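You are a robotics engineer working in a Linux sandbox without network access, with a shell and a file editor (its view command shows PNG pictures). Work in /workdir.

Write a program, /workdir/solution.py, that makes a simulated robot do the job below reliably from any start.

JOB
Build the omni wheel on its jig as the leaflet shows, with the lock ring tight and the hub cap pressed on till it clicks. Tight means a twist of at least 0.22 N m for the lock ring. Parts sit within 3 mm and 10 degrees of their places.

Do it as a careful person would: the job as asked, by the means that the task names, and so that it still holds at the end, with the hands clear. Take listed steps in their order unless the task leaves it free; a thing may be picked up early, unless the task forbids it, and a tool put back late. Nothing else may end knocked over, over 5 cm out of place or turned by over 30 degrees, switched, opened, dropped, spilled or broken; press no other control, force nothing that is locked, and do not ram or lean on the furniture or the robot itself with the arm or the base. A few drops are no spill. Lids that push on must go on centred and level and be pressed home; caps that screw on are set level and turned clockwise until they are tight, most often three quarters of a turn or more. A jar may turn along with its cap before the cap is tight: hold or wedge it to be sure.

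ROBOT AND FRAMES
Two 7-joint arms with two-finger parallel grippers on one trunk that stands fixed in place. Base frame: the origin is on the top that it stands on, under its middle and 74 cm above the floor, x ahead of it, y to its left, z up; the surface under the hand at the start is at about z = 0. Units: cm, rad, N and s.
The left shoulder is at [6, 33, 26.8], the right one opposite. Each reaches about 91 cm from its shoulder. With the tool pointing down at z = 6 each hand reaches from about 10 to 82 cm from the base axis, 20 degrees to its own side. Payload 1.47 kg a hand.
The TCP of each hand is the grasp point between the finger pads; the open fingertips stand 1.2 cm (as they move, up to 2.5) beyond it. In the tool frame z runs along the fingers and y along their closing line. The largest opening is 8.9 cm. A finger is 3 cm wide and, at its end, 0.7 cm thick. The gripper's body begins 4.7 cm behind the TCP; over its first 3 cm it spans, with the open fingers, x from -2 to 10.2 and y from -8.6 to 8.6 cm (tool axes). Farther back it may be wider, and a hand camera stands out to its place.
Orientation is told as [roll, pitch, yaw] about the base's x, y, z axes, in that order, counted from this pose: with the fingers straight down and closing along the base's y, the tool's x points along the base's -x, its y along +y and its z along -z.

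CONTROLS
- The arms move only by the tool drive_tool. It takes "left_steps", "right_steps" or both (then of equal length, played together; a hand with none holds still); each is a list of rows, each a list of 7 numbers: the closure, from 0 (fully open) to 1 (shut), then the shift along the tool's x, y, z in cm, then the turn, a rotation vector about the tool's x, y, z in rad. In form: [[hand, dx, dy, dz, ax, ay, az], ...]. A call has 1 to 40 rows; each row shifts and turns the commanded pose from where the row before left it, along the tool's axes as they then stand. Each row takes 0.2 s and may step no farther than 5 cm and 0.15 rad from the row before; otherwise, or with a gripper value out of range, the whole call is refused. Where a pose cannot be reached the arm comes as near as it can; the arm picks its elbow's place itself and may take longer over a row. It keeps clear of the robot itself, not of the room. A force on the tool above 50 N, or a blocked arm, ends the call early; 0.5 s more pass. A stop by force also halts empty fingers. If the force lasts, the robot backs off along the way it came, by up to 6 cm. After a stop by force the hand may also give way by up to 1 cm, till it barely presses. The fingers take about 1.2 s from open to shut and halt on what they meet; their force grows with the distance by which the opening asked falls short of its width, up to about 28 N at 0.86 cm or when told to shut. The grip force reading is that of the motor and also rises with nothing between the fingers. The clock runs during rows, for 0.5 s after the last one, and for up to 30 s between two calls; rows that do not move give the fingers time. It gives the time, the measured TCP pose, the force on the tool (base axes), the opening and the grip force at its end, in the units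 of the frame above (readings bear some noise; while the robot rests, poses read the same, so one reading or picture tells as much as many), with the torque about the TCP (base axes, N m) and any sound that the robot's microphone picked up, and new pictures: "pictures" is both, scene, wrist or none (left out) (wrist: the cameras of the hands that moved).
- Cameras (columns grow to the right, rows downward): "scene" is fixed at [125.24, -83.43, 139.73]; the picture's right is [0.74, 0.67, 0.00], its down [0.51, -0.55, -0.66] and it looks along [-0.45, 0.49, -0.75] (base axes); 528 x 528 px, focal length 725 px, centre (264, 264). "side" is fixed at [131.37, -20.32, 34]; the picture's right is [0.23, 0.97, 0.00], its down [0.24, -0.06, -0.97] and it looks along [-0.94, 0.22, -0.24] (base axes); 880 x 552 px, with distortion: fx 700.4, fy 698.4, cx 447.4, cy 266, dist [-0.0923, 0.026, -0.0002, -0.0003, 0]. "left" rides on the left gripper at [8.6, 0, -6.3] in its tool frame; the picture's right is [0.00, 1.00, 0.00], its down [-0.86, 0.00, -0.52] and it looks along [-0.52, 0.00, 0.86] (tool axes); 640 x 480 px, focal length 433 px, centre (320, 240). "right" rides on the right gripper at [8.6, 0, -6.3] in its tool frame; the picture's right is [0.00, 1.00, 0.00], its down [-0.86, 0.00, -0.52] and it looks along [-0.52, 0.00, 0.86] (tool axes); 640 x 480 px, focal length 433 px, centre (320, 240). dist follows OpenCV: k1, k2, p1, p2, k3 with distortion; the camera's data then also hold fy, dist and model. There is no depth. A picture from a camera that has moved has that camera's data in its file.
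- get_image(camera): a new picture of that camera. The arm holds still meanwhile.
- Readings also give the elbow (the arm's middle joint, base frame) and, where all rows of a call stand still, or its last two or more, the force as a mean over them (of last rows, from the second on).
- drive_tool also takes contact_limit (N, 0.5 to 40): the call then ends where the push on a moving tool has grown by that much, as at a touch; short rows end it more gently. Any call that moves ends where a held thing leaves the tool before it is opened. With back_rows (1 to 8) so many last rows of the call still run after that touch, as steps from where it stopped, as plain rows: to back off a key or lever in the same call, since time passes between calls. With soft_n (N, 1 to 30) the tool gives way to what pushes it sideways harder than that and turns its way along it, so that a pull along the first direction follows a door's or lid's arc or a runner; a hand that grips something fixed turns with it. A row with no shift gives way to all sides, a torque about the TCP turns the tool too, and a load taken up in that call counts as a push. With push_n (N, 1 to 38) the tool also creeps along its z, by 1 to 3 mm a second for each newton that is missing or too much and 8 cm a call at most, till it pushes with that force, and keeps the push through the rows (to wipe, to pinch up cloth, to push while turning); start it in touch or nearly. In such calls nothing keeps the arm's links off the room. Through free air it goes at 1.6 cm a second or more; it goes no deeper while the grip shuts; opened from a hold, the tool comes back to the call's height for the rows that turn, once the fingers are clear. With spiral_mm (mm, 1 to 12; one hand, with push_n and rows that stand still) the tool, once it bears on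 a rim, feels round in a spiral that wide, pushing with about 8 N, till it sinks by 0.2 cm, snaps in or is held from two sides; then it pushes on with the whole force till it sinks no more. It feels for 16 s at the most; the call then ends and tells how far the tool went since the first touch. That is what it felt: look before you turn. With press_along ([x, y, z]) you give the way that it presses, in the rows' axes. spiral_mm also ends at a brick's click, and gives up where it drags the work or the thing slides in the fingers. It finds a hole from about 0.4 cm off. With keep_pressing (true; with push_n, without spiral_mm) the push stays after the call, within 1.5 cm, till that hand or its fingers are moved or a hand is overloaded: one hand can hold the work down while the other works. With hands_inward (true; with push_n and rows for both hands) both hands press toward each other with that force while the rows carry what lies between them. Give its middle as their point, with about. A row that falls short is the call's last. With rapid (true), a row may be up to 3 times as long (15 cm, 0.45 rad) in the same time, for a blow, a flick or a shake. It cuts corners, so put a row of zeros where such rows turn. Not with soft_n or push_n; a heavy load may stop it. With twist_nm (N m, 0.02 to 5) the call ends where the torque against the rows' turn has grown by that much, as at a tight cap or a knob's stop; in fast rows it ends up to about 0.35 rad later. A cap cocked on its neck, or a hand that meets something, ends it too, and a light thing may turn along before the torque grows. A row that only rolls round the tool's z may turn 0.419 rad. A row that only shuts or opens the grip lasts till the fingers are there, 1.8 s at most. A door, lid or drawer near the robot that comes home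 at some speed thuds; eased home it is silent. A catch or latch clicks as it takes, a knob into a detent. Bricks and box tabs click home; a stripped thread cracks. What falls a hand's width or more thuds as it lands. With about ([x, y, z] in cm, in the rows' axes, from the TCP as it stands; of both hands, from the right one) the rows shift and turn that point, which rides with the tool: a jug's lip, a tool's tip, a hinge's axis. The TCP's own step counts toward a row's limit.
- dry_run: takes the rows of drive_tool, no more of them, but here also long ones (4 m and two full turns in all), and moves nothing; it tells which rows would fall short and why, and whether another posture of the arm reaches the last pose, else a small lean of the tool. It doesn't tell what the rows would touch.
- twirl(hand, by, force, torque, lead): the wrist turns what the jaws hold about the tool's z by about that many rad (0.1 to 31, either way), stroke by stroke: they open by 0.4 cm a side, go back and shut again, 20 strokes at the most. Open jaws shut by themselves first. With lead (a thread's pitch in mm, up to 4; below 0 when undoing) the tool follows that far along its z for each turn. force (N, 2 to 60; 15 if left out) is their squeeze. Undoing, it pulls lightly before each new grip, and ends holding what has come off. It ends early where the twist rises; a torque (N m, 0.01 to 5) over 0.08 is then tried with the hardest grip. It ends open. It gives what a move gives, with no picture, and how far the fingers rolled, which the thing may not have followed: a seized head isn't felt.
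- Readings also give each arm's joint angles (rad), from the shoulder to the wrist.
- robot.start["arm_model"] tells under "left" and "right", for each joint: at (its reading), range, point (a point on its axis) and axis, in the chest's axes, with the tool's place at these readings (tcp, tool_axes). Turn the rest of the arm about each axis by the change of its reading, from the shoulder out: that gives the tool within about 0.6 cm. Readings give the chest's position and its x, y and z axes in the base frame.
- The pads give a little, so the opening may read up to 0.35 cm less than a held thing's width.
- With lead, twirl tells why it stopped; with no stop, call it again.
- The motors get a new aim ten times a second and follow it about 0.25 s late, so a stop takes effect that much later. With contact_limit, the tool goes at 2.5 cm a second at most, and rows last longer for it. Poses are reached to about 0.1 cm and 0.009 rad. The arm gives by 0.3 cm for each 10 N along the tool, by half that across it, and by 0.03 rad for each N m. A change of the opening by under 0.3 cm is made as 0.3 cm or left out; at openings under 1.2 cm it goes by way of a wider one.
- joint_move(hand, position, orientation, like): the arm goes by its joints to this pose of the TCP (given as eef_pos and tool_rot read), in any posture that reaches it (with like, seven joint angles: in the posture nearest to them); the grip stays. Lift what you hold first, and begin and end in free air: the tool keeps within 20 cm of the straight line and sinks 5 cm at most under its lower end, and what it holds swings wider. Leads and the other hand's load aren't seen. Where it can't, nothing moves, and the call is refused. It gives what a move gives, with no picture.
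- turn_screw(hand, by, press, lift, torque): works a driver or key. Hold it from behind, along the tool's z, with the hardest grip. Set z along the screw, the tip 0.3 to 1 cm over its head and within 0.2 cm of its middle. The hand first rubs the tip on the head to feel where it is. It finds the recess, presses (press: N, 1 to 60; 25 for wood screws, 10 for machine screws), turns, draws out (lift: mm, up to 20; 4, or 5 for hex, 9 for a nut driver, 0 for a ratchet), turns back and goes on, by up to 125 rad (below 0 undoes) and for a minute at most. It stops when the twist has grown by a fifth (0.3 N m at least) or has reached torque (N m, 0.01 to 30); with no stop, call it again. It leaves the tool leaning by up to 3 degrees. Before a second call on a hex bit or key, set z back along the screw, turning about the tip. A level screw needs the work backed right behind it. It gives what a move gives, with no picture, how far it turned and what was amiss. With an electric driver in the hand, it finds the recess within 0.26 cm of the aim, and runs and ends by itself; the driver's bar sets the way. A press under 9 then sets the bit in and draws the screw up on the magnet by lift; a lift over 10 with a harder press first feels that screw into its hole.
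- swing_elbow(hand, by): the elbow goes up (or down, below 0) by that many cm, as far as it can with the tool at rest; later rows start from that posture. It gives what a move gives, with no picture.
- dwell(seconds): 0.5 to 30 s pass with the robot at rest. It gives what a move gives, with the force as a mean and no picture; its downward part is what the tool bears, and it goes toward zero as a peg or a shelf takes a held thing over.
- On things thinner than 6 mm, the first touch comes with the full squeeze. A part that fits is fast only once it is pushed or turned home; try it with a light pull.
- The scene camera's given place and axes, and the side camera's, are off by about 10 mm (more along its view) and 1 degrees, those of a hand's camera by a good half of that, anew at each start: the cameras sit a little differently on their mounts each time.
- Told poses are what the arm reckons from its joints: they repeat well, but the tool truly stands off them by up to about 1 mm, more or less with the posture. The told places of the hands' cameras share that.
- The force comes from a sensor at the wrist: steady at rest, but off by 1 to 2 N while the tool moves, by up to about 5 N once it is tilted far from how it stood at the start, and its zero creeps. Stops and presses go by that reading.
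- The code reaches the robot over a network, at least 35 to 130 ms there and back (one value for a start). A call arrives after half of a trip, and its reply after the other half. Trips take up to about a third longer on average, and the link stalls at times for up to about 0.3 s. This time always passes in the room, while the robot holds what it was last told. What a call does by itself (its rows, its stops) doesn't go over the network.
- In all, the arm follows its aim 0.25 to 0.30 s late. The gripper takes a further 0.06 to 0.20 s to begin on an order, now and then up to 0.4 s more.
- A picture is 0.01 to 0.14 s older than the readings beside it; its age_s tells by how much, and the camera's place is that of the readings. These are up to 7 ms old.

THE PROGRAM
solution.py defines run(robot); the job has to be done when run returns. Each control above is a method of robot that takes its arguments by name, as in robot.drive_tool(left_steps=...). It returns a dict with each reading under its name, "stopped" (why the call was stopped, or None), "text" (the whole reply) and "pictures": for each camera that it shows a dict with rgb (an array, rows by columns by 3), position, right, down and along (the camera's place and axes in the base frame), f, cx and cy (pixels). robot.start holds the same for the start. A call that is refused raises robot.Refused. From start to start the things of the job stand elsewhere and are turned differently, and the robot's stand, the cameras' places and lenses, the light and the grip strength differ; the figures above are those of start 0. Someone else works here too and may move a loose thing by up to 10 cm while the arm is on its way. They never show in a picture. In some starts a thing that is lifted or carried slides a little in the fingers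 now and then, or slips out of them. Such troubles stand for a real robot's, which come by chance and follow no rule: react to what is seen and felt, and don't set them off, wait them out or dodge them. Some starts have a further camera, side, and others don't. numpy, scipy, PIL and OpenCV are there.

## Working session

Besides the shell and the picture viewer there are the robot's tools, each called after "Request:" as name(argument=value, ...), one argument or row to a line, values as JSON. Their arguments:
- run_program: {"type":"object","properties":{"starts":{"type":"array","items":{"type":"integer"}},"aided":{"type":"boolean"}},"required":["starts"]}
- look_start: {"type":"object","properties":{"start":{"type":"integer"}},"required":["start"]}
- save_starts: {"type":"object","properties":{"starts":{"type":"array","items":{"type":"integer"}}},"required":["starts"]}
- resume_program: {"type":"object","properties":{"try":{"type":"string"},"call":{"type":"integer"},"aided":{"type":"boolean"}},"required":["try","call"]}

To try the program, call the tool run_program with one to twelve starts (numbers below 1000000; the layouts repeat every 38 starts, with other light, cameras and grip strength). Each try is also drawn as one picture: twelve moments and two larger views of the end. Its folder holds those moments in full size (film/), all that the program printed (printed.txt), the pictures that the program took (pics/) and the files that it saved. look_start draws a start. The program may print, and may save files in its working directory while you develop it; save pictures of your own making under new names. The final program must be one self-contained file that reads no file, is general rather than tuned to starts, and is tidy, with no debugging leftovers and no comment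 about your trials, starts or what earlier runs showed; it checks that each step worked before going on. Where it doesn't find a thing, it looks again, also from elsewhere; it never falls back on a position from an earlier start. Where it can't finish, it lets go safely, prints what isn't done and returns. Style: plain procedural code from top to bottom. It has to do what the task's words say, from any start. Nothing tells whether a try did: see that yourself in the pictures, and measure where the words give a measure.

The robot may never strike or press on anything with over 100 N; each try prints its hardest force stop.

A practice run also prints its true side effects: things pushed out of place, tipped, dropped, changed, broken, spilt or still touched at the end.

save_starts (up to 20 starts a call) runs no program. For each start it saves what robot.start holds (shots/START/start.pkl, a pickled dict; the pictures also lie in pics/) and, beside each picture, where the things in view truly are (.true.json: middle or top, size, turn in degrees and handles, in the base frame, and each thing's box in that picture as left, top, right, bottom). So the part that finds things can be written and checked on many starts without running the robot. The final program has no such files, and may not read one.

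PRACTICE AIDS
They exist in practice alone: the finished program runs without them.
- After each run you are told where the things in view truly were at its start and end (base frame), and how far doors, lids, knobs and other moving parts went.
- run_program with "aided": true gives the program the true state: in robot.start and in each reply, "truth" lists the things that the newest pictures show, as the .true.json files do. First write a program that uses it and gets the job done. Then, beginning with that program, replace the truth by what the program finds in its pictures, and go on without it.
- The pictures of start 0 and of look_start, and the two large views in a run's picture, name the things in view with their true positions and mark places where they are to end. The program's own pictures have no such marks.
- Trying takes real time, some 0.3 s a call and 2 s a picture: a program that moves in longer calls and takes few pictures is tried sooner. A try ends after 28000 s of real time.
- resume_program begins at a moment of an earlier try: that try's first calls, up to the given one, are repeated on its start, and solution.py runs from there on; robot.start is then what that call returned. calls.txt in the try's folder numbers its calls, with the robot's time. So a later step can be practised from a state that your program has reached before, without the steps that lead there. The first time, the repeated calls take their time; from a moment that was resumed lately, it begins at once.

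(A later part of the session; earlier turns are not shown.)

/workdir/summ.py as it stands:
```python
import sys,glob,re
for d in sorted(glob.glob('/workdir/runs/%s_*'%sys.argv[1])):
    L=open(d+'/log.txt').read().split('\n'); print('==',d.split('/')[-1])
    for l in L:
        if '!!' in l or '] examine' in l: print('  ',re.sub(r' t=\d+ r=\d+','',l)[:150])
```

Request:
run_program(
  starts=[2140,2141,2142,2143,2144,2145,2146,2147,2148,2149,2150,2151],
  aided=true,
)

```text
start 2140: the program ran to its end; ended at 805 s after 515 calls; force stops 0; side effects: none; picture: runs/066_start2140/film.png
truly, at the start (base frame, cm): wheel hub middle [21.2, -20.8, 2.8], turned -5.0 degrees; grooved plate middle [36.2, 20.9, 0.5], turned -98.0 degrees; cover plate middle [27.8, -2.1, 0.7], turned -72.0 degrees; roller middle [27.7, -35.8, 2.4], turned 163.0 degrees; roller middle [25.3, -43.4, 2.4], turned -17.0 degrees; roller middle [32.5, -37.2, 2.4], turned 163.0 degrees; roller middle [30.1, -44.8, 2.4], turned -17.0 degrees; roller middle [37.3, -38.6, 2.4], turned 163.0 degrees; roller middle [35.0, -46.3, 2.4], turned 163.0 degrees; lock ring middle [7.6, -46.9, 0.6], turned 46.0 degrees; hub cap middle [46.3, -29.5, 0.8], turned -67.0 degrees; wheel leaflet middle [60.8, -23.7, 13.3], turned -89.0 degrees; roller board middle [31.3, -41.0, 0.7], turned -107.0 degrees
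truly, at the end (base frame, cm): wheel hub middle [31.5, -20.0, 5.3], turned 25.0 degrees; grooved plate middle [31.5, -20.0, 4.2], turned -155.0 degrees; cover plate middle [31.5, -20.0, 5.3], turned -95.0 degrees; roller middle [26.8, -22.2, 4.3], turned -155.0 degrees; roller middle [27.3, -17.1, 4.3], turned 145.0 degrees; roller middle [31.1, -25.2, 4.3], turned 85.0 degrees; roller middle [35.8, -23.1, 4.3], turned 145.0 degrees; roller middle [32.0, -14.9, 4.3], turned 85.0 degrees; roller middle [36.2, -17.8, 4.3], turned 25.0 degrees; lock ring middle [31.5, -20.0, 6.5], turned -114.0 degrees; hub cap middle [31.5, -20.0, 8.2], turned -53.0 degrees; roller board middle [31.2, -41.0, 0.7], turned -107.0 degrees; wheel leaflet middle [60.8, -23.7, 13.3], turned -89.0 degrees
[88] grooved plate: no free way for the right arm
[515] The wheel is built.

start 2141: the program ran to its end; ended at 1259 s after 529 calls; force stops 0; side effects: none; picture: runs/066_start2141/film.png
truly, at the start (base frame, cm): wheel hub middle [28.6, 14.5, 2.8], turned -74.0 degrees; grooved plate middle [0.5, 17.2, 0.5], turned 30.0 degrees; cover plate middle [27.9, 32.4, 0.7], turned -48.0 degrees; roller middle [50.9, -29.3, 2.4], turned -104.0 degrees; roller middle [58.6, -31.4, 2.4], turned 76.0 degrees; roller middle [52.2, -24.5, 2.4], turned -104.0 degrees; roller middle [59.9, -26.5, 2.4], turned 76.0 degrees; roller middle [53.4, -19.6, 2.4], turned -104.0 degrees; roller middle [61.2, -21.6, 2.4], turned -104.0 degrees; lock ring middle [28.1, -34.5, 0.6], turned 7.0 degrees; hub cap middle [43.9, 1.9, 0.8], turned -40.0 degrees; wheel leaflet middle [57.1, 10.8, 13.3], turned -43.0 degrees; roller board middle [56.0, -25.5, 0.7], turned -14.0 degrees
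truly, at the end (base frame, cm): wheel hub middle [34.4, 13.0, 1.6], turned -21.0 degrees; grooved plate middle [0.5, 17.2, 0.5], turned 30.0 degrees; cover plate middle [27.9, 32.4, 0.7], turned -48.0 degrees; roller middle [50.9, -29.3, 2.4], turned -104.0 degrees; roller middle [58.6, -31.4, 2.4], turned 76.0 degrees; roller middle [52.2, -24.5, 2.4], turned -104.0 degrees; roller middle [59.9, -26.5, 2.4], turned 76.0 degrees; roller middle [53.4, -19.6, 2.4], turned -104.0 degrees; roller middle [61.2, -21.6, 2.4], turned -104.0 degrees; lock ring middle [28.1, -34.5, 0.6], turned 7.0 degrees; hub cap middle [43.9, 1.9, 0.8], turned -40.0 degrees; wheel leaflet middle [57.4, 11.0, 13.3], turned -44.0 degrees
[55] hub: it slipped out of the fingers
[86] hub: no hand reaches it
[107] hub: no hand reaches it
[126] hub: no hand reaches it
[147] hub: no hand reaches it
[168] hub: no hand reaches it
[187] hub: no hand reaches it
[208] hub: no hand reaches it
[229] hub: no hand reaches it
[248] hub: no hand reaches it
[268] hub: no hand reaches it
[289] hub: no hand reaches it
[312] hub: no hand reaches it
[331] hub: no hand reaches it
[350] hub: no hand reaches it
[369] hub: no hand reaches it
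[390] hub: no hand reaches it
[409] hub: no hand reaches it
[428] hub: no hand reaches it
[449] hub: no hand reaches it
[468] hub: no hand reaches it
[489] hub: no hand reaches it
[508] hub: no hand reaches it
[528] hub: no hand reaches it
[528] Stopped: the hub could not be put on.
[529] Not put on: hub, grooved plate, roller, cover plate, lock ring, hub cap.

start 2142: the program ran to its end; ended at 731 s after 482 calls; force stops 0; side effects: none; picture: runs/066_start2142/film.png
truly, at the start (base frame, cm): wheel hub middle [6.9, -14.0, 2.8], turned 120.0 degrees; grooved plate middle [16.5, -2.5, 0.5], turned 97.0 degrees; cover plate middle [34.6, -2.2, 0.7], turned 153.0 degrees; roller middle [10.5, -54.1, 2.4], turned -146.0 degrees; roller middle [14.9, -60.8, 2.4], turned 34.0 degrees; roller middle [14.7, -51.3, 2.4], turned -146.0 degrees; roller middle [19.1, -58.0, 2.4], turned 34.0 degrees; roller middle [18.8, -48.5, 2.4], turned -146.0 degrees; roller middle [23.3, -55.1, 2.4], turned -146.0 degrees; lock ring middle [42.9, -20.3, 0.6], turned 80.0 degrees; hub cap middle [42.7, -43.1, 0.8], turned -116.0 degrees; wheel leaflet middle [61.6, -28.3, 13.3], turned -91.0 degrees; roller board middle [16.9, -54.6, 0.7], turned -56.0 degrees
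truly, at the end (base frame, cm): wheel hub middle [31.5, -25.0, 5.3], turned 145.0 degrees; grooved plate middle [31.5, -25.0, 4.1], turned 83.0 degrees; cover plate middle [31.5, -25.0, 5.3], turned 143.0 degrees; roller middle [32.1, -19.8, 4.3], turned -97.0 degrees; roller middle [30.9, -30.2, 4.3], turned 84.0 degrees; roller middle [26.7, -27.1, 4.3], turned -156.0 degrees; roller middle [27.3, -22.0, 4.3], turned 144.0 degrees; roller middle [35.7, -28.1, 4.3], turned -37.0 degrees; roller middle [36.3, -22.9, 4.3], turned -157.0 degrees; lock ring middle [31.5, -25.0, 6.5], turned 48.0 degrees; hub cap middle [31.5, -25.0, 8.2], turned -87.0 degrees; wheel leaflet middle [61.6, -28.3, 13.3], turned -91.0 degrees; roller board middle [17.0, -54.5, 0.7], turned -56.0 degrees
[38] hub: no hand reaches it
[87] grooved plate: it has been moved
[482] The wheel is built.

start 2143: the program ran to its end; ended at 2362 s after 1224 calls; force stops 0; side effects: none; picture: runs/066_start2143/film.png
truly, at the start (base frame, cm): wheel hub middle [21.0, -24.7, 2.8], turned 103.0 degrees; grooved plate middle [33.0, 7.3, 0.5], turned 29.0 degrees; cover plate middle [18.0, -11.8, 0.7], turned 101.0 degrees; roller middle [25.8, -40.9, 2.4], turned -173.0 degrees; roller middle [26.6, -48.9, 2.4], turned 7.0 degrees; roller middle [30.7, -40.3, 2.4], turned -173.0 degrees; roller middle [31.6, -48.3, 2.4], turned 7.0 degrees; roller middle [35.7, -39.8, 2.4], turned -173.0 degrees; roller middle [36.6, -47.7, 2.4], turned -173.0 degrees; lock ring middle [21.7, -58.3, 0.6], turned 99.0 degrees; hub cap middle [30.3, -60.7, 0.8], turned 16.0 degrees; wheel leaflet middle [54.1, -37.5, 13.3], turned -95.0 degrees
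truly, at the end (base frame, cm): wheel hub middle [31.5, -25.0, 5.3], turned 146.0 degrees; grooved plate middle [31.5, -25.0, 4.1], turned 26.0 degrees; cover plate middle [31.5, -25.0, 5.3], turned 86.0 degrees; roller middle [31.9, -19.8, 4.3], turned -94.0 degrees; roller middle [27.2, -22.0, 4.3], turned -34.0 degrees; roller middle [35.8, -27.9, 4.3], turned -34.0 degrees; roller middle [26.8, -27.2, 4.3], turned -154.0 degrees; roller middle [36.1, -22.8, 4.3], turned 26.0 degrees; roller middle [31.1, -30.2, 4.3], turned 86.0 degrees; lock ring middle [31.5, -25.0, 6.5], turned 149.0 degrees; hub cap middle [31.5, -25.0, 8.2], turned 83.0 degrees; wheel leaflet middle [54.1, -37.5, 13.3], turned -95.0 degrees; roller board middle [31.2, -44.3, 0.7], turned -83.0 degrees
[56] hub: it slipped out of the fingers
[95] hub: the right hand fell short
[430] hub: it slipped out of the fingers
[1175] hub cap: it has been moved
[1224] The wheel is built.

start 2144: the program ran to its end; ended at 747 s after 493 calls; force stops 0; side effects: none; picture: runs/066_start2144/film.png
truly, at the start (base frame, cm): wheel hub middle [43.4, 19.0, 2.8], turned 68.0 degrees; grooved plate middle [68.7, 0.5, 0.5], turned -127.0 degrees; cover plate middle [85.3, -11.2, 0.7], turned 88.0 degrees; roller middle [17.9, -3.4, 2.4], turned 123.0 degrees; roller middle [11.1, -7.6, 2.4], turned -57.0 degrees; roller middle [20.6, -7.6, 2.4], turned 123.0 degrees; roller middle [13.8, -11.8, 2.4], turned -57.0 degrees; roller middle [23.3, -11.8, 2.4], turned 123.0 degrees; roller middle [16.6, -16.1, 2.4], turned 123.0 degrees; lock ring middle [60.8, -18.7, 0.6], turned -38.0 degrees; hub cap middle [42.4, -19.5, 0.8], turned -157.0 degrees; wheel leaflet middle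 [49.5, -35.8, 13.3], turned 178.0 degrees; roller board middle [17.2, -9.7, 0.7], turned -147.0 degrees
truly, at the end (base frame, cm): wheel hub middle [50.0, -6.5, 5.3], turned 55.0 degrees; grooved plate middle [50.0, -6.5, 4.2], turned -125.0 degrees; cover plate middle [50.0, -6.5, 5.3], turned 175.0 degrees; roller middle [44.8, -6.1, 4.3], turned 175.0 degrees; roller middle [52.2, -11.2, 4.3], turned -65.0 degrees; roller middle [53.0, -2.3, 4.3], turned -125.0 degrees; roller middle [55.2, -7.0, 4.3], turned 175.0 degrees; roller middle [47.8, -1.8, 4.3], turned -66.0 degrees; roller middle [47.1, -10.8, 4.3], turned 56.0 degrees; lock ring middle [50.0, -6.5, 6.5], turned -52.0 degrees; hub cap middle [50.0, -6.5, 8.2], turned -141.0 degrees; wheel leaflet middle [49.5, -35.8, 13.3], turned 178.0 degrees; roller board middle [17.2, -9.7, 0.7], turned -147.0 degrees
[493] The wheel is built.

start 2145: the program ran to its end; ended at 704 s after 459 calls; force stops 0; side effects: none; picture: runs/066_start2145/film.png
truly, at the start (base frame, cm): wheel hub middle [37.1, -25.2, 2.8], turned 31.0 degrees; grooved plate middle [19.3, -2.7, 0.5], turned -59.0 degrees; cover plate middle [26.4, 23.8, 0.7], turned 90.0 degrees; roller middle [56.1, -35.3, 2.4], turned -100.0 degrees; roller middle [63.9, -36.8, 2.4], turned 80.0 degrees; roller middle [56.9, -30.3, 2.4], turned -100.0 degrees; roller middle [64.8, -31.8, 2.4], turned 80.0 degrees; roller middle [57.8, -25.4, 2.4], turned -100.0 degrees; roller middle [65.7, -26.8, 2.4], turned -100.0 degrees; lock ring middle [35.7, -39.9, 0.6], turned 103.0 degrees; hub cap middle [55.4, -13.6, 0.8], turned -175.0 degrees; wheel leaflet middle [64.8, 6.7, 13.3], turned -41.0 degrees; roller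 board middle [60.9, -31.1, 0.7], turned -10.0 degrees
truly, at the end (base frame, cm): wheel hub middle [39.9, -9.6, 5.3], turned 10.0 degrees; grooved plate middle [39.9, -9.6, 4.2], turned -50.0 degrees; cover plate middle [39.9, -9.5, 5.3], turned 10.0 degrees; roller middle [38.2, -14.4, 4.3], turned -110.0 degrees; roller middle [36.6, -5.6, 4.3], turned -50.0 degrees; roller middle [41.7, -4.7, 4.3], turned 71.0 degrees; roller middle [43.2, -13.5, 4.3], turned -50.0 degrees; roller middle [34.8, -10.4, 4.3], turned -170.0 degrees; roller middle [45.1, -8.6, 4.3], turned -170.0 degrees; lock ring middle [39.9, -9.6, 6.5], turned 53.0 degrees; hub cap middle [39.9, -9.6, 8.2], turned -157.0 degrees; wheel leaflet middle [64.8, 6.7, 13.3], turned -41.0 degrees; roller board middle [60.9, -31.2, 0.7], turned -10.0 degrees
[459] The wheel is built.

start 2146: the program ran to its end; ended at 776 s after 488 calls; force stops 0; side effects: none; picture: runs/066_start2146/film.png
truly, at the start (base frame, cm): wheel hub middle [29.8, -31.7, 2.8], turned -124.0 degrees; grooved plate middle [27.4, 24.7, 0.5], turned 166.0 degrees; cover plate middle [52.5, 17.4, 0.7], turned -166.0 degrees; roller middle [29.6, -42.9, 2.4], turned 170.0 degrees; roller middle [28.1, -50.7, 2.4], turned -10.0 degrees; roller middle [34.5, -43.7, 2.4], turned 170.0 degrees; roller middle [33.0, -51.6, 2.4], turned -10.0 degrees; roller middle [39.4, -44.6, 2.4], turned 170.0 degrees; roller middle [38.1, -52.5, 2.4], turned 170.0 degrees; lock ring middle [11.8, -20.2, 0.6], turned -77.0 degrees; hub cap middle [38.5, -31.8, 0.8], turned 37.0 degrees; wheel leaflet middle [58.3, -17.1, 13.3], turned -102.0 degrees
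truly, at the end (base frame, cm): wheel hub middle [36.5, -15.0, 5.3], turned -95.0 degrees; grooved plate middle [36.5, -15.0, 4.2], turned 145.0 degrees; cover plate middle [36.5, -15.0, 5.3], turned 144.0 degrees; roller middle [36.0, -20.2, 4.3], turned 85.0 degrees; roller middle [31.8, -17.1, 4.3], turned 24.0 degrees; roller middle [37.0, -9.9, 4.3], turned 85.0 degrees; roller middle [40.8, -18.1, 4.3], turned 145.0 degrees; roller middle [41.3, -12.8, 4.3], turned -156.0 degrees; roller middle [32.3, -12.0, 4.3], turned -36.0 degrees; lock ring middle [36.5, -15.0, 6.5], turned -71.0 degrees; hub cap middle [36.5, -15.0, 8.2], turned 36.0 degrees; wheel leaflet middle [58.3, -17.1, 13.3], turned -102.0 degrees; roller board middle [33.8, -47.7, 0.7], turned -100.0 degrees
[488] The wheel is built.

start 2147: the program ran to its end; ended at 799 s after 513 calls; force stops 0; side effects: none; picture: runs/066_start2147/film.png
truly, at the start (base frame, cm): wheel hub middle [16.8, -4.5, 2.8], turned 77.0 degrees; grooved plate middle [24.1, 16.8, 0.5], turned -89.0 degrees; cover plate middle [33.3, -1.8, 0.7], turned -34.0 degrees; roller middle [22.4, -37.6, 2.4], turned 143.0 degrees; roller middle [17.5, -44.0, 2.4], turned -37.0 degrees; roller middle [26.4, -40.7, 2.4], turned 143.0 degrees; roller middle [21.5, -47.0, 2.4], turned -37.0 degrees; roller middle [30.3, -43.7, 2.4], turned 143.0 degrees; roller middle [25.5, -50.1, 2.4], turned 143.0 degrees; lock ring middle [6.1, -22.9, 0.6], turned 100.0 degrees; hub cap middle [40.4, -23.4, 0.8], turned -23.0 degrees; wheel leaflet middle [56.2, -33.6, 13.3], turned -87.0 degrees
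truly, at the end (base frame, cm): wheel hub middle [26.5, -20.0, 5.3], turned 86.0 degrees; grooved plate middle [26.5, -20.0, 4.2], turned -94.0 degrees; cover plate middle [26.5, -20.0, 5.3], turned -34.0 degrees; roller middle [21.9, -22.2, 4.3], turned -154.0 degrees; roller middle [26.1, -25.1, 4.3], turned -94.0 degrees; roller middle [26.9, -14.7, 4.3], turned -95.0 degrees; roller middle [30.7, -22.9, 4.3], turned -34.0 degrees; roller middle [22.2, -17.1, 4.3], turned 145.0 degrees; roller middle [31.2, -17.7, 4.3], turned 25.0 degrees; lock ring middle [26.5, -20.0, 6.5], turned 95.0 degrees; hub cap middle [26.5, -20.0, 8.2], turned -39.0 degrees; roller board middle [23.8, -43.7, 0.7], turned -127.0 degrees; wheel leaflet middle [56.2, -33.6, 13.3], turned -87.0 degrees
[513] The wheel is built.

start 2148: the program ran to its end; ended at 772 s after 484 calls; force stops 0; side effects: none; picture: runs/066_start2148/film.png
truly, at the start (base frame, cm): wheel hub middle [30.7, 20.9, 2.8], turned 127.0 degrees; grooved plate middle [-9.8, 19.0, 0.5], turned 12.0 degrees; cover plate middle [12.6, 14.3, 0.7], turned -107.0 degrees; roller middle [32.5, -24.6, 2.4], turned -107.0 degrees; roller middle [40.1, -27.0, 2.4], turned 73.0 degrees; roller middle [34.0, -19.8, 2.4], turned -107.0 degrees; roller middle [41.6, -22.3, 2.4], turned 73.0 degrees; roller middle [35.5, -15.0, 2.4], turned -107.0 degrees; roller middle [43.1, -17.4, 2.4], turned -107.0 degrees; lock ring middle [18.1, -8.9, 0.6], turned 66.0 degrees; hub cap middle [16.4, 0.3, 0.8], turned 39.0 degrees; roller board middle [37.8, -21.0, 0.7], turned -17.0 degrees; wheel leaflet middle [51.9, 21.6, 13.3], turned -45.0 degrees
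truly, at the end (base frame, cm): wheel hub middle [29.3, 1.0, 5.3], turned 71.0 degrees; grooved plate middle [29.4, 1.0, 4.1], turned -170.0 degrees; cover plate middle [29.3, 1.0, 5.3], turned -169.0 degrees; roller middle [34.4, 2.0, 4.3], turned 10.0 degrees; roller middle [24.3, 0.1, 4.3], turned 10.0 degrees; roller middle [26.0, 5.0, 4.3], turned 131.0 degrees; roller middle [31.1, 6.0, 4.3], turned -109.0 degrees; roller middle [27.6, -3.9, 4.3], turned 70.0 degrees; roller middle [32.7, -2.9, 4.3], turned -49.0 degrees; lock ring middle [29.3, 1.0, 6.5], turned 39.0 degrees; hub cap middle [29.3, 1.0, 8.2], turned 53.0 degrees; roller board middle [37.8, -21.0, 0.7], turned -17.0 degrees; wheel leaflet middle [51.9, 21.6, 13.3], turned -45.0 degrees
[372] lock ring: it has been moved
[484] The wheel is built.

start 2149: the program ran to its end; ended at 746 s after 485 calls; force stops 0; side effects: none; picture: runs/066_start2149/film.png
truly, at the start (base frame, cm): wheel hub middle [37.1, -18.2, 2.8], turned 17.0 degrees; grooved plate middle [25.5, 18.1, 0.5], turned -163.0 degrees; cover plate middle [44.5, 7.0, 0.7], turned 98.0 degrees; roller middle [29.2, -41.6, 2.4], turned 161.0 degrees; roller middle [26.5, -49.2, 2.4], turned -19.0 degrees; roller middle [33.9, -43.3, 2.4], turned 161.0 degrees; roller middle [31.3, -50.8, 2.4], turned -19.0 degrees; roller middle [38.7, -44.9, 2.4], turned 161.0 degrees; roller middle [36.1, -52.5, 2.4], turned 161.0 degrees; lock ring middle [11.0, -17.4, 0.6], turned -161.0 degrees; hub cap middle [34.6, -31.5, 0.8], turned 44.0 degrees; wheel leaflet middle [57.0, -24.9, 13.3], turned -91.0 degrees
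truly, at the end (base frame, cm): wheel hub middle [26.5, -20.0, 5.3], turned 27.0 degrees; grooved plate middle [26.5, -20.0, 4.2], turned 147.0 degrees; cover plate middle [26.5, -20.0, 5.3], turned 87.0 degrees; roller middle [31.1, -17.7, 4.3], turned 27.0 degrees; roller middle [21.8, -22.4, 4.3], turned -153.0 degrees; roller middle [30.8, -22.9, 4.3], turned 147.0 degrees; roller middle [26.2, -25.2, 4.3], turned -93.0 degrees; roller middle [26.7, -14.8, 4.3], turned -93.0 degrees; roller middle [22.1, -17.1, 4.3], turned -33.0 degrees; lock ring middle [26.5, -20.0, 6.5], turned -169.0 degrees; hub cap middle [26.5, -20.0, 8.2], turned 44.0 degrees; wheel leaflet middle [57.0, -24.9, 13.3], turned -91.0 degrees; roller board middle [32.5, -47.0, 0.7], turned -109.0 degrees
[485] The wheel is built.

start 2150: the program ran to its end; ended at 889 s after 569 calls; force stops 0; side effects: none; picture: runs/066_start2150/film.png
truly, at the start (base frame, cm): wheel hub middle [15.7, -22.5, 2.8], turned 40.0 degrees; grooved plate middle [22.4, 3.0, 0.5], turned -41.0 degrees; cover plate middle [27.3, 24.9, 0.7], turned 105.0 degrees; roller middle [24.6, -35.2, 2.4], turned 173.0 degrees; roller middle [23.6, -43.1, 2.4], turned -7.0 degrees; roller middle [29.6, -35.8, 2.4], turned 173.0 degrees; roller middle [28.6, -43.7, 2.4], turned -7.0 degrees; roller middle [34.6, -36.4, 2.4], turned 173.0 degrees; roller middle [33.6, -44.3, 2.4], turned 173.0 degrees; lock ring middle [46.9, -42.5, 0.6], turned -171.0 degrees; hub cap middle [31.4, -26.1, 0.8], turned 34.0 degrees; wheel leaflet middle [53.5, -13.4, 13.3], turned -97.0 degrees
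truly, at the end (base frame, cm): wheel hub middle [31.5, -15.0, 5.3], turned 86.0 degrees; grooved plate middle [31.5, -15.0, 4.1], turned -35.0 degrees; cover plate middle [31.5, -15.0, 5.3], turned 85.0 degrees; roller middle [35.8, -17.9, 4.3], turned -35.0 degrees; roller middle [31.1, -20.1, 4.3], turned -95.0 degrees; roller middle [26.9, -17.2, 4.3], turned -155.0 degrees; roller middle [31.9, -9.8, 4.3], turned 85.0 degrees; roller middle [36.2, -12.8, 4.3], turned 25.0 degrees; roller middle [27.2, -12.0, 4.3], turned 145.0 degrees; lock ring middle [31.5, -15.0, 6.5], turned -144.0 degrees; hub cap middle [31.5, -15.0, 8.2], turned 51.0 degrees; wheel leaflet middle [53.5, -13.4, 13.3], turned -97.0 degrees; roller board middle [28.9, -39.7, 0.7], turned -97.0 degrees
[95] grooved plate: it slipped out of the fingers
[130] grooved plate: the grip is not right
[569] The wheel is built.

start 2151: the program ran to its end; ended at 747 s after 475 calls; force stops 0; side effects: none; picture: runs/066_start2151/film.png
truly, at the start (base frame, cm): wheel hub middle [37.7, 9.0, 2.8], turned -7.0 degrees; grooved plate middle [-10.5, 18.9, 0.5], turned -135.0 degrees; cover plate middle [11.3, 15.6, 0.7], turned -141.0 degrees; roller middle [42.5, -18.7, 2.4], turned -145.0 degrees; roller middle [47.0, -25.3, 2.4], turned 35.0 degrees; roller middle [46.6, -15.9, 2.4], turned -145.0 degrees; roller middle [51.1, -22.5, 2.4], turned 35.0 degrees; roller middle [50.6, -13.0, 2.4], turned -145.0 degrees; roller middle [55.2, -19.5, 2.4], turned -145.0 degrees; lock ring middle [32.4, 14.7, 0.6], turned 35.0 degrees; hub cap middle [38.3, -7.4, 0.8], turned 35.0 degrees; wheel leaflet middle [47.9, 23.1, 13.3], turned -47.0 degrees; roller board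 middle [48.8, -19.2, 0.7], turned -55.0 degrees
truly, at the end (base frame, cm): wheel hub middle [25.8, 4.6, 5.3], turned -50.0 degrees; grooved plate middle [25.8, 4.6, 4.1], turned 129.0 degrees; cover plate middle [25.8, 4.6, 5.3], turned -171.0 degrees; roller middle [24.0, -0.2, 4.3], turned -111.0 degrees; roller middle [31.0, 5.4, 4.3], turned -171.0 degrees; roller middle [22.5, 8.6, 4.3], turned -50.0 degrees; roller middle [29.1, 0.5, 4.3], turned -51.0 degrees; roller middle [20.7, 3.8, 4.3], turned 10.0 degrees; roller middle [27.7, 9.4, 4.3], turned -110.0 degrees; lock ring middle [25.8, 4.6, 6.5], turned 65.0 degrees; hub cap middle [25.8, 4.6, 8.2], turned 109.0 degrees; wheel leaflet middle [47.9, 23.1, 13.3], turned -47.0 degrees; roller board middle [48.8, -19.2, 0.7], turned -55.0 degrees
[449] hub cap: it is not where it seemed to be
[475] The wheel is built.
```

```bash
cd /workdir && cut -c1-200 runs/066_start2141/log.txt | grep -v "fit fit_round" | head -50; echo; python3 summ.py 066 | sed -n '/2143/,/2144/p' | cut -c1-140
```

```text
[0 t=0 r=37] fence (56.20 10.80 0.00 y-42.6 t0.0) 1.5
[18 t=44 r=91]   fit calibrate jig [2, 3, 4, 5] (32.94 -2.55 -0.00 y134.9 t0.2) 0.90  [-0.04  0.2   1.36 -0.9  -0.27  0.29]
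[21 t=53 r=116] fence (57.10 10.50 0.00 y-42.6 t0.0) 1.5
[40 t=84 r=137]   fit calibrate jig [7, 8, 9, 10] (32.90 -2.47 -0.00 y134.9 t0.1) 0.99  [ 0.5  -0.29 -0.48 -0.65 -0.16  0.69]
[40 t=84 r=141] plan_grip hub (28.22 13.83 0.00 y0.0 t0.0) right lean -0.00 direct True q [ 1.13  0.44  0.    2.05 -0.    0.66 -2.54]
[44 t=93 r=148] fit_round hub [11] (28.59 14.54 0.00 y-13.6 t0.0) 0.85 mid [28.59 14.54  2.8 ] tilt 0 truth [([28.6, 14.5, 2.8], 0)] [-74.0]
[44 t=93 r=148] plan_grip hub (28.59 14.54 0.00 y-13.6 t0.0) right lean -0.00 direct True q [ 1.13  0.46 -0.    2.01  0.    0.67 -2.3 ]
[48 t=98 r=152] fit_round hub [11, 12] (28.60 14.55 -0.05 y-13.6 t0.0) 0.84 mid [28.6  14.55  2.75] tilt 0 truth [([28.6, 14.5, 2.8], 0)] [-74.0]
[48 t=98 r=153]   fit take hub [12] (28.56 14.54 0.00 y-13.7 t0.0) 0.84   err -0.04 0.04 0.00 yaw 0 
[53 t=104 r=157]   fit take hub [13] (28.57 14.56 0.00 y-13.4 t0.0) 0.85   err -0.03 0.06 0.00 yaw 1 
[53 t=104 r=157] seen_in_hand 0.86 ()
[55 t=108 r=159]     joint_move {} (32.39 4.07 14.19 y140.2 t0.4) F [1.1, 0.1, 0.8] T [-0.06, 0.11, -0.01] heard: thud | stopped (right hand): the held thing left the tool
[55 t=108 r=159] !! hub: it slipped out of the fingers
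[67 t=125 r=171]   fit judge hub [14, 15, 16] (32.81 -2.42 2.74 y135.9 t5.9) 0.17   err -1.59 -15.42 4.04 yaw -23 tilt 108 
[67 t=125 r=171] judge hub False None
[76 t=136 r=186] hunt hub 0.73 mid [34.16 12.81  2.8 ] tilt 2 truth [([34.4, 13.0, 1.6], 108)]
[76 t=136 r=187] hunt hub 0.78 mid [33.91 12.9   1.53] tilt 100 truth [([34.4, 13.0, 1.6], 108)]
[76 t=136 r=190] polish hub [17, 18, 19] 0.81 mid [34.49 13.04  1.59] tilt 108 truth [([34.4, 13.0, 1.6], 108)]
[76 t=136 r=194] polish hub [17, 18, 19] 0.80 mid [34.49 13.05  1.59] tilt 108 truth [([34.4, 13.0, 1.6], 108)]
[86 t=160 r=215] hunt hub 0.46 mid [34.26 13.91  2.81] tilt 4 truth [([34.4, 13.0, 1.6], 108)]
[86 t=160 r=217] hunt hub 0.68 mid [34.27 12.97  1.48] tilt 104 truth [([34.4, 13.0, 1.6], 108)]
[86 t=160 r=222] polish hub [20, 21, 22] 0.82 mid [34.45 13.05  1.54] tilt 108 truth [([34.4, 13.0, 1.6], 108)]
[86 t=160 r=227] polish hub [20, 21, 22] 0.83 mid [34.45 13.05  1.54] tilt 108 truth [([34.4, 13.0, 1.6], 108)]
[86 t=160 r=227] examine hub mid [34.45 13.05  1.64] tilt 108 truth [([34.4, 13.0, 1.6], 108)]
[86 t=160 r=231] !! hub: no hand reaches it
[97 t=187 r=257] hunt hub 0.82 mid [34.19 13.65  2.97] tilt 8 truth [([34.4, 13.0, 1.6], 108)]
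[97 t=187 r=258] hunt hub 0.88 mid [33.98 12.93  1.34] tilt 106 truth [([34.4, 13.0, 1.6], 108)]
[97 t=187 r=261] polish hub [23, 24, 25] 0.85 mid [34.48 13.01  1.57] tilt 108 truth [([34.4, 13.0, 1.6], 108)]
[97 t=187 r=265] polish hub [23, 24, 25] 0.84 mid [34.48 13.01  1.57] tilt 108 truth [([34.4, 13.0, 1.6], 108)]
[107 t=210 r=285] hunt hub 0.51 mid [34.69 13.47  2.98] tilt 9 truth [([34.4, 13.0, 1.6], 108)]
[107 t=210 r=287] hunt hub 0.77 mid [34.45 13.04  1.59] tilt 108 truth [([34.4, 13.0, 1.6], 108)]
[107 t=210 r=291] polish hub [26, 27, 28] 0.77 mid [34.43 13.03  1.56] tilt 108 truth [([34.4, 13.0, 1.6], 108)]
[107 t=210 r=296] polish hub [26, 27, 28] 0.78 mid [34.43 13.03  1.55] tilt 108 truth [([34.4, 13.0, 1.6], 108)]
[107 t=210 r=296] examine hub mid [34.43 13.03  1.64] tilt 108 truth [([34.4, 13.0, 1.6], 108)]
[107 t=210 r=299] !! hub: no hand reaches it
[116 t=235 r=324] hunt hub 0.74 mid [35.08 13.5   2.69] tilt 0 truth [([34.4, 13.0, 1.6], 108)]
[116 t=235 r=325] hunt hub 0.96 mid [33.96 14.1   1.36] tilt 108 truth [([34.4, 13.0, 1.6], 108)]
[116 t=235 r=328] polish hub [29, 30, 31] 0.82 mid [34.46 13.05  1.56] tilt 108 truth [([34.4, 13.0, 1.6], 108)]
[116 t=235 r=331] polish hub [29, 30, 31] 0.81 mid [34.46 13.05  1.55] tilt 108 truth [([34.4, 13.0, 1.6], 108)]
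[126 t=258 r=353] hunt hub 0.45 mid [34.95 14.01  3.13] tilt 5 truth [([34.4, 13.0, 1.6], 108)]
[126 t=258 r=354] hunt hub 0.73 mid [34.5  13.    1.41] tilt 108 truth [([34.4, 13.0, 1.6], 108)]
[126 t=258 r=358] polish hub [32, 33, 34] 0.29 mid [34.83 14.2   2.84] tilt 6 truth [([34.4, 13.0, 1.6], 108)]
[126 t=258 r=362] polish hub [32, 33, 34] 0.76 mid [34.45 13.03  1.55] tilt 108 truth [([34.4, 13.0, 1.6], 108)]
[126 t=258 r=362] examine hub mid [34.45 13.03  1.64] tilt 108 truth [([34.4, 13.0, 1.6], 108)]
[126 t=258 r=365] !! hub: no hand reaches it
[137 t=285 r=390] hunt hub 0.92 mid [34.26 13.91  2.87] tilt 4 truth [([34.4, 13.0, 1.6], 108)]
[137 t=285 r=392] hunt hub 0.90 mid [33.67 14.36  1.27] tilt 104 truth [([34.4, 13.0, 1.6], 108)]
[137 t=285 r=395] polish hub [35, 36, 37] 0.85 mid [34.46 13.02  1.58] tilt 108 truth [([34.4, 13.0, 1.6], 108)]
[137 t=285 r=399] polish hub [35, 36, 37] 0.86 mid [34.47 13.02  1.57] tilt 108 truth [([34.4, 13.0, 1.6], 108)]
[147 t=309 r=419] hunt hub 0.54 mid [34.6  14.39  2.89] tilt 6 truth [([34.4, 13.0, 1.6], 108)]

== 066_start2143
   [56] !! hub: it slipped out of the fingers
   [81] examine hub mid [ 13.97 -22.27   1.64] tilt 108 truth [([14.0, -22.4, 1.6], 108)]
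   [95] !! hub: the right hand fell short
   [121] examine hub mid [ 13.92 -22.4    1.64] tilt 108 truth [([14.0, -22.4, 1.6], 108)]
   [176] examine hub mid [ 17.44 -26.62   1.64] tilt 108 truth [([17.4, -26.7, 1.6], 108)]
   [213] examine hub mid [ 17.29 -25.85   1.63] tilt 108 truth [([17.3, -26.0, 1.6], 108)]
   [248] examine hub mid [ 17.4  -27.4    1.64] tilt 108 truth [([17.4, -27.5, 1.6], 108)]
   [286] examine hub mid [ 17.24 -25.61   1.64] tilt 108 truth [([17.2, -25.7, 1.6], 108)]
   [325] examine hub mid [ 17.93 -27.39   1.63] tilt 108 truth [([17.9, -27.5, 1.6], 108)]
   [375] examine hub mid [ 16.9  -26.36   1.64] tilt 108 truth [([16.9, -26.5, 1.6], 108)]
   [424] examine hub mid [ 17.11 -27.11   1.62] tilt 108 truth [([17.1, -27.3, 1.6], 108)]
   [430] !! hub: it slipped out of the fingers
   [457] examine hub mid [ 16.84 -26.84   1.64] tilt 108 truth [([16.8, -27.0, 1.6], 108)]
   [495] examine hub mid [ 17.31 -25.71   1.63] tilt 108 truth [([17.3, -25.8, 1.6], 108)]
   [536] examine hub mid [ 17.55 -26.84   1.63] tilt 108 truth [([17.6, -26.9, 1.6], 108)]
   [573] examine hub mid [ 17.54 -26.65   1.63] tilt 108 truth [([17.5, -26.8, 1.6], 108)]
   [609] examine hub mid [ 17.21 -25.85   1.64] tilt 108 truth [([17.2, -26.0, 1.6], 108)]
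   [652] examine hub mid [ 18.79 -27.38   1.64] tilt 108 truth [([18.8, -27.5, 1.6], 108)]
   [692] examine hub mid [ 15.63 -28.39   1.64] tilt 108 truth [([15.6, -28.5, 1.6], 108)]
   [726] examine hub mid [ 28.72 -11.02   1.64] tilt 108 truth [([28.7, -11.2, 1.6], 108)]
   [762] examine hub mid [ 21.36 -25.15   2.81] tilt 0 truth [([21.3, -25.3, 2.8], 0)]
   [1175] !! hub cap: it has been moved
   [1196] examine hub cap mid [ 27.12 -67.86   0.79] tilt 1 truth [([27.1, -67.9, 0.8], 0)]
   [1224] !! The wheel is built.
== 066_start2144
```

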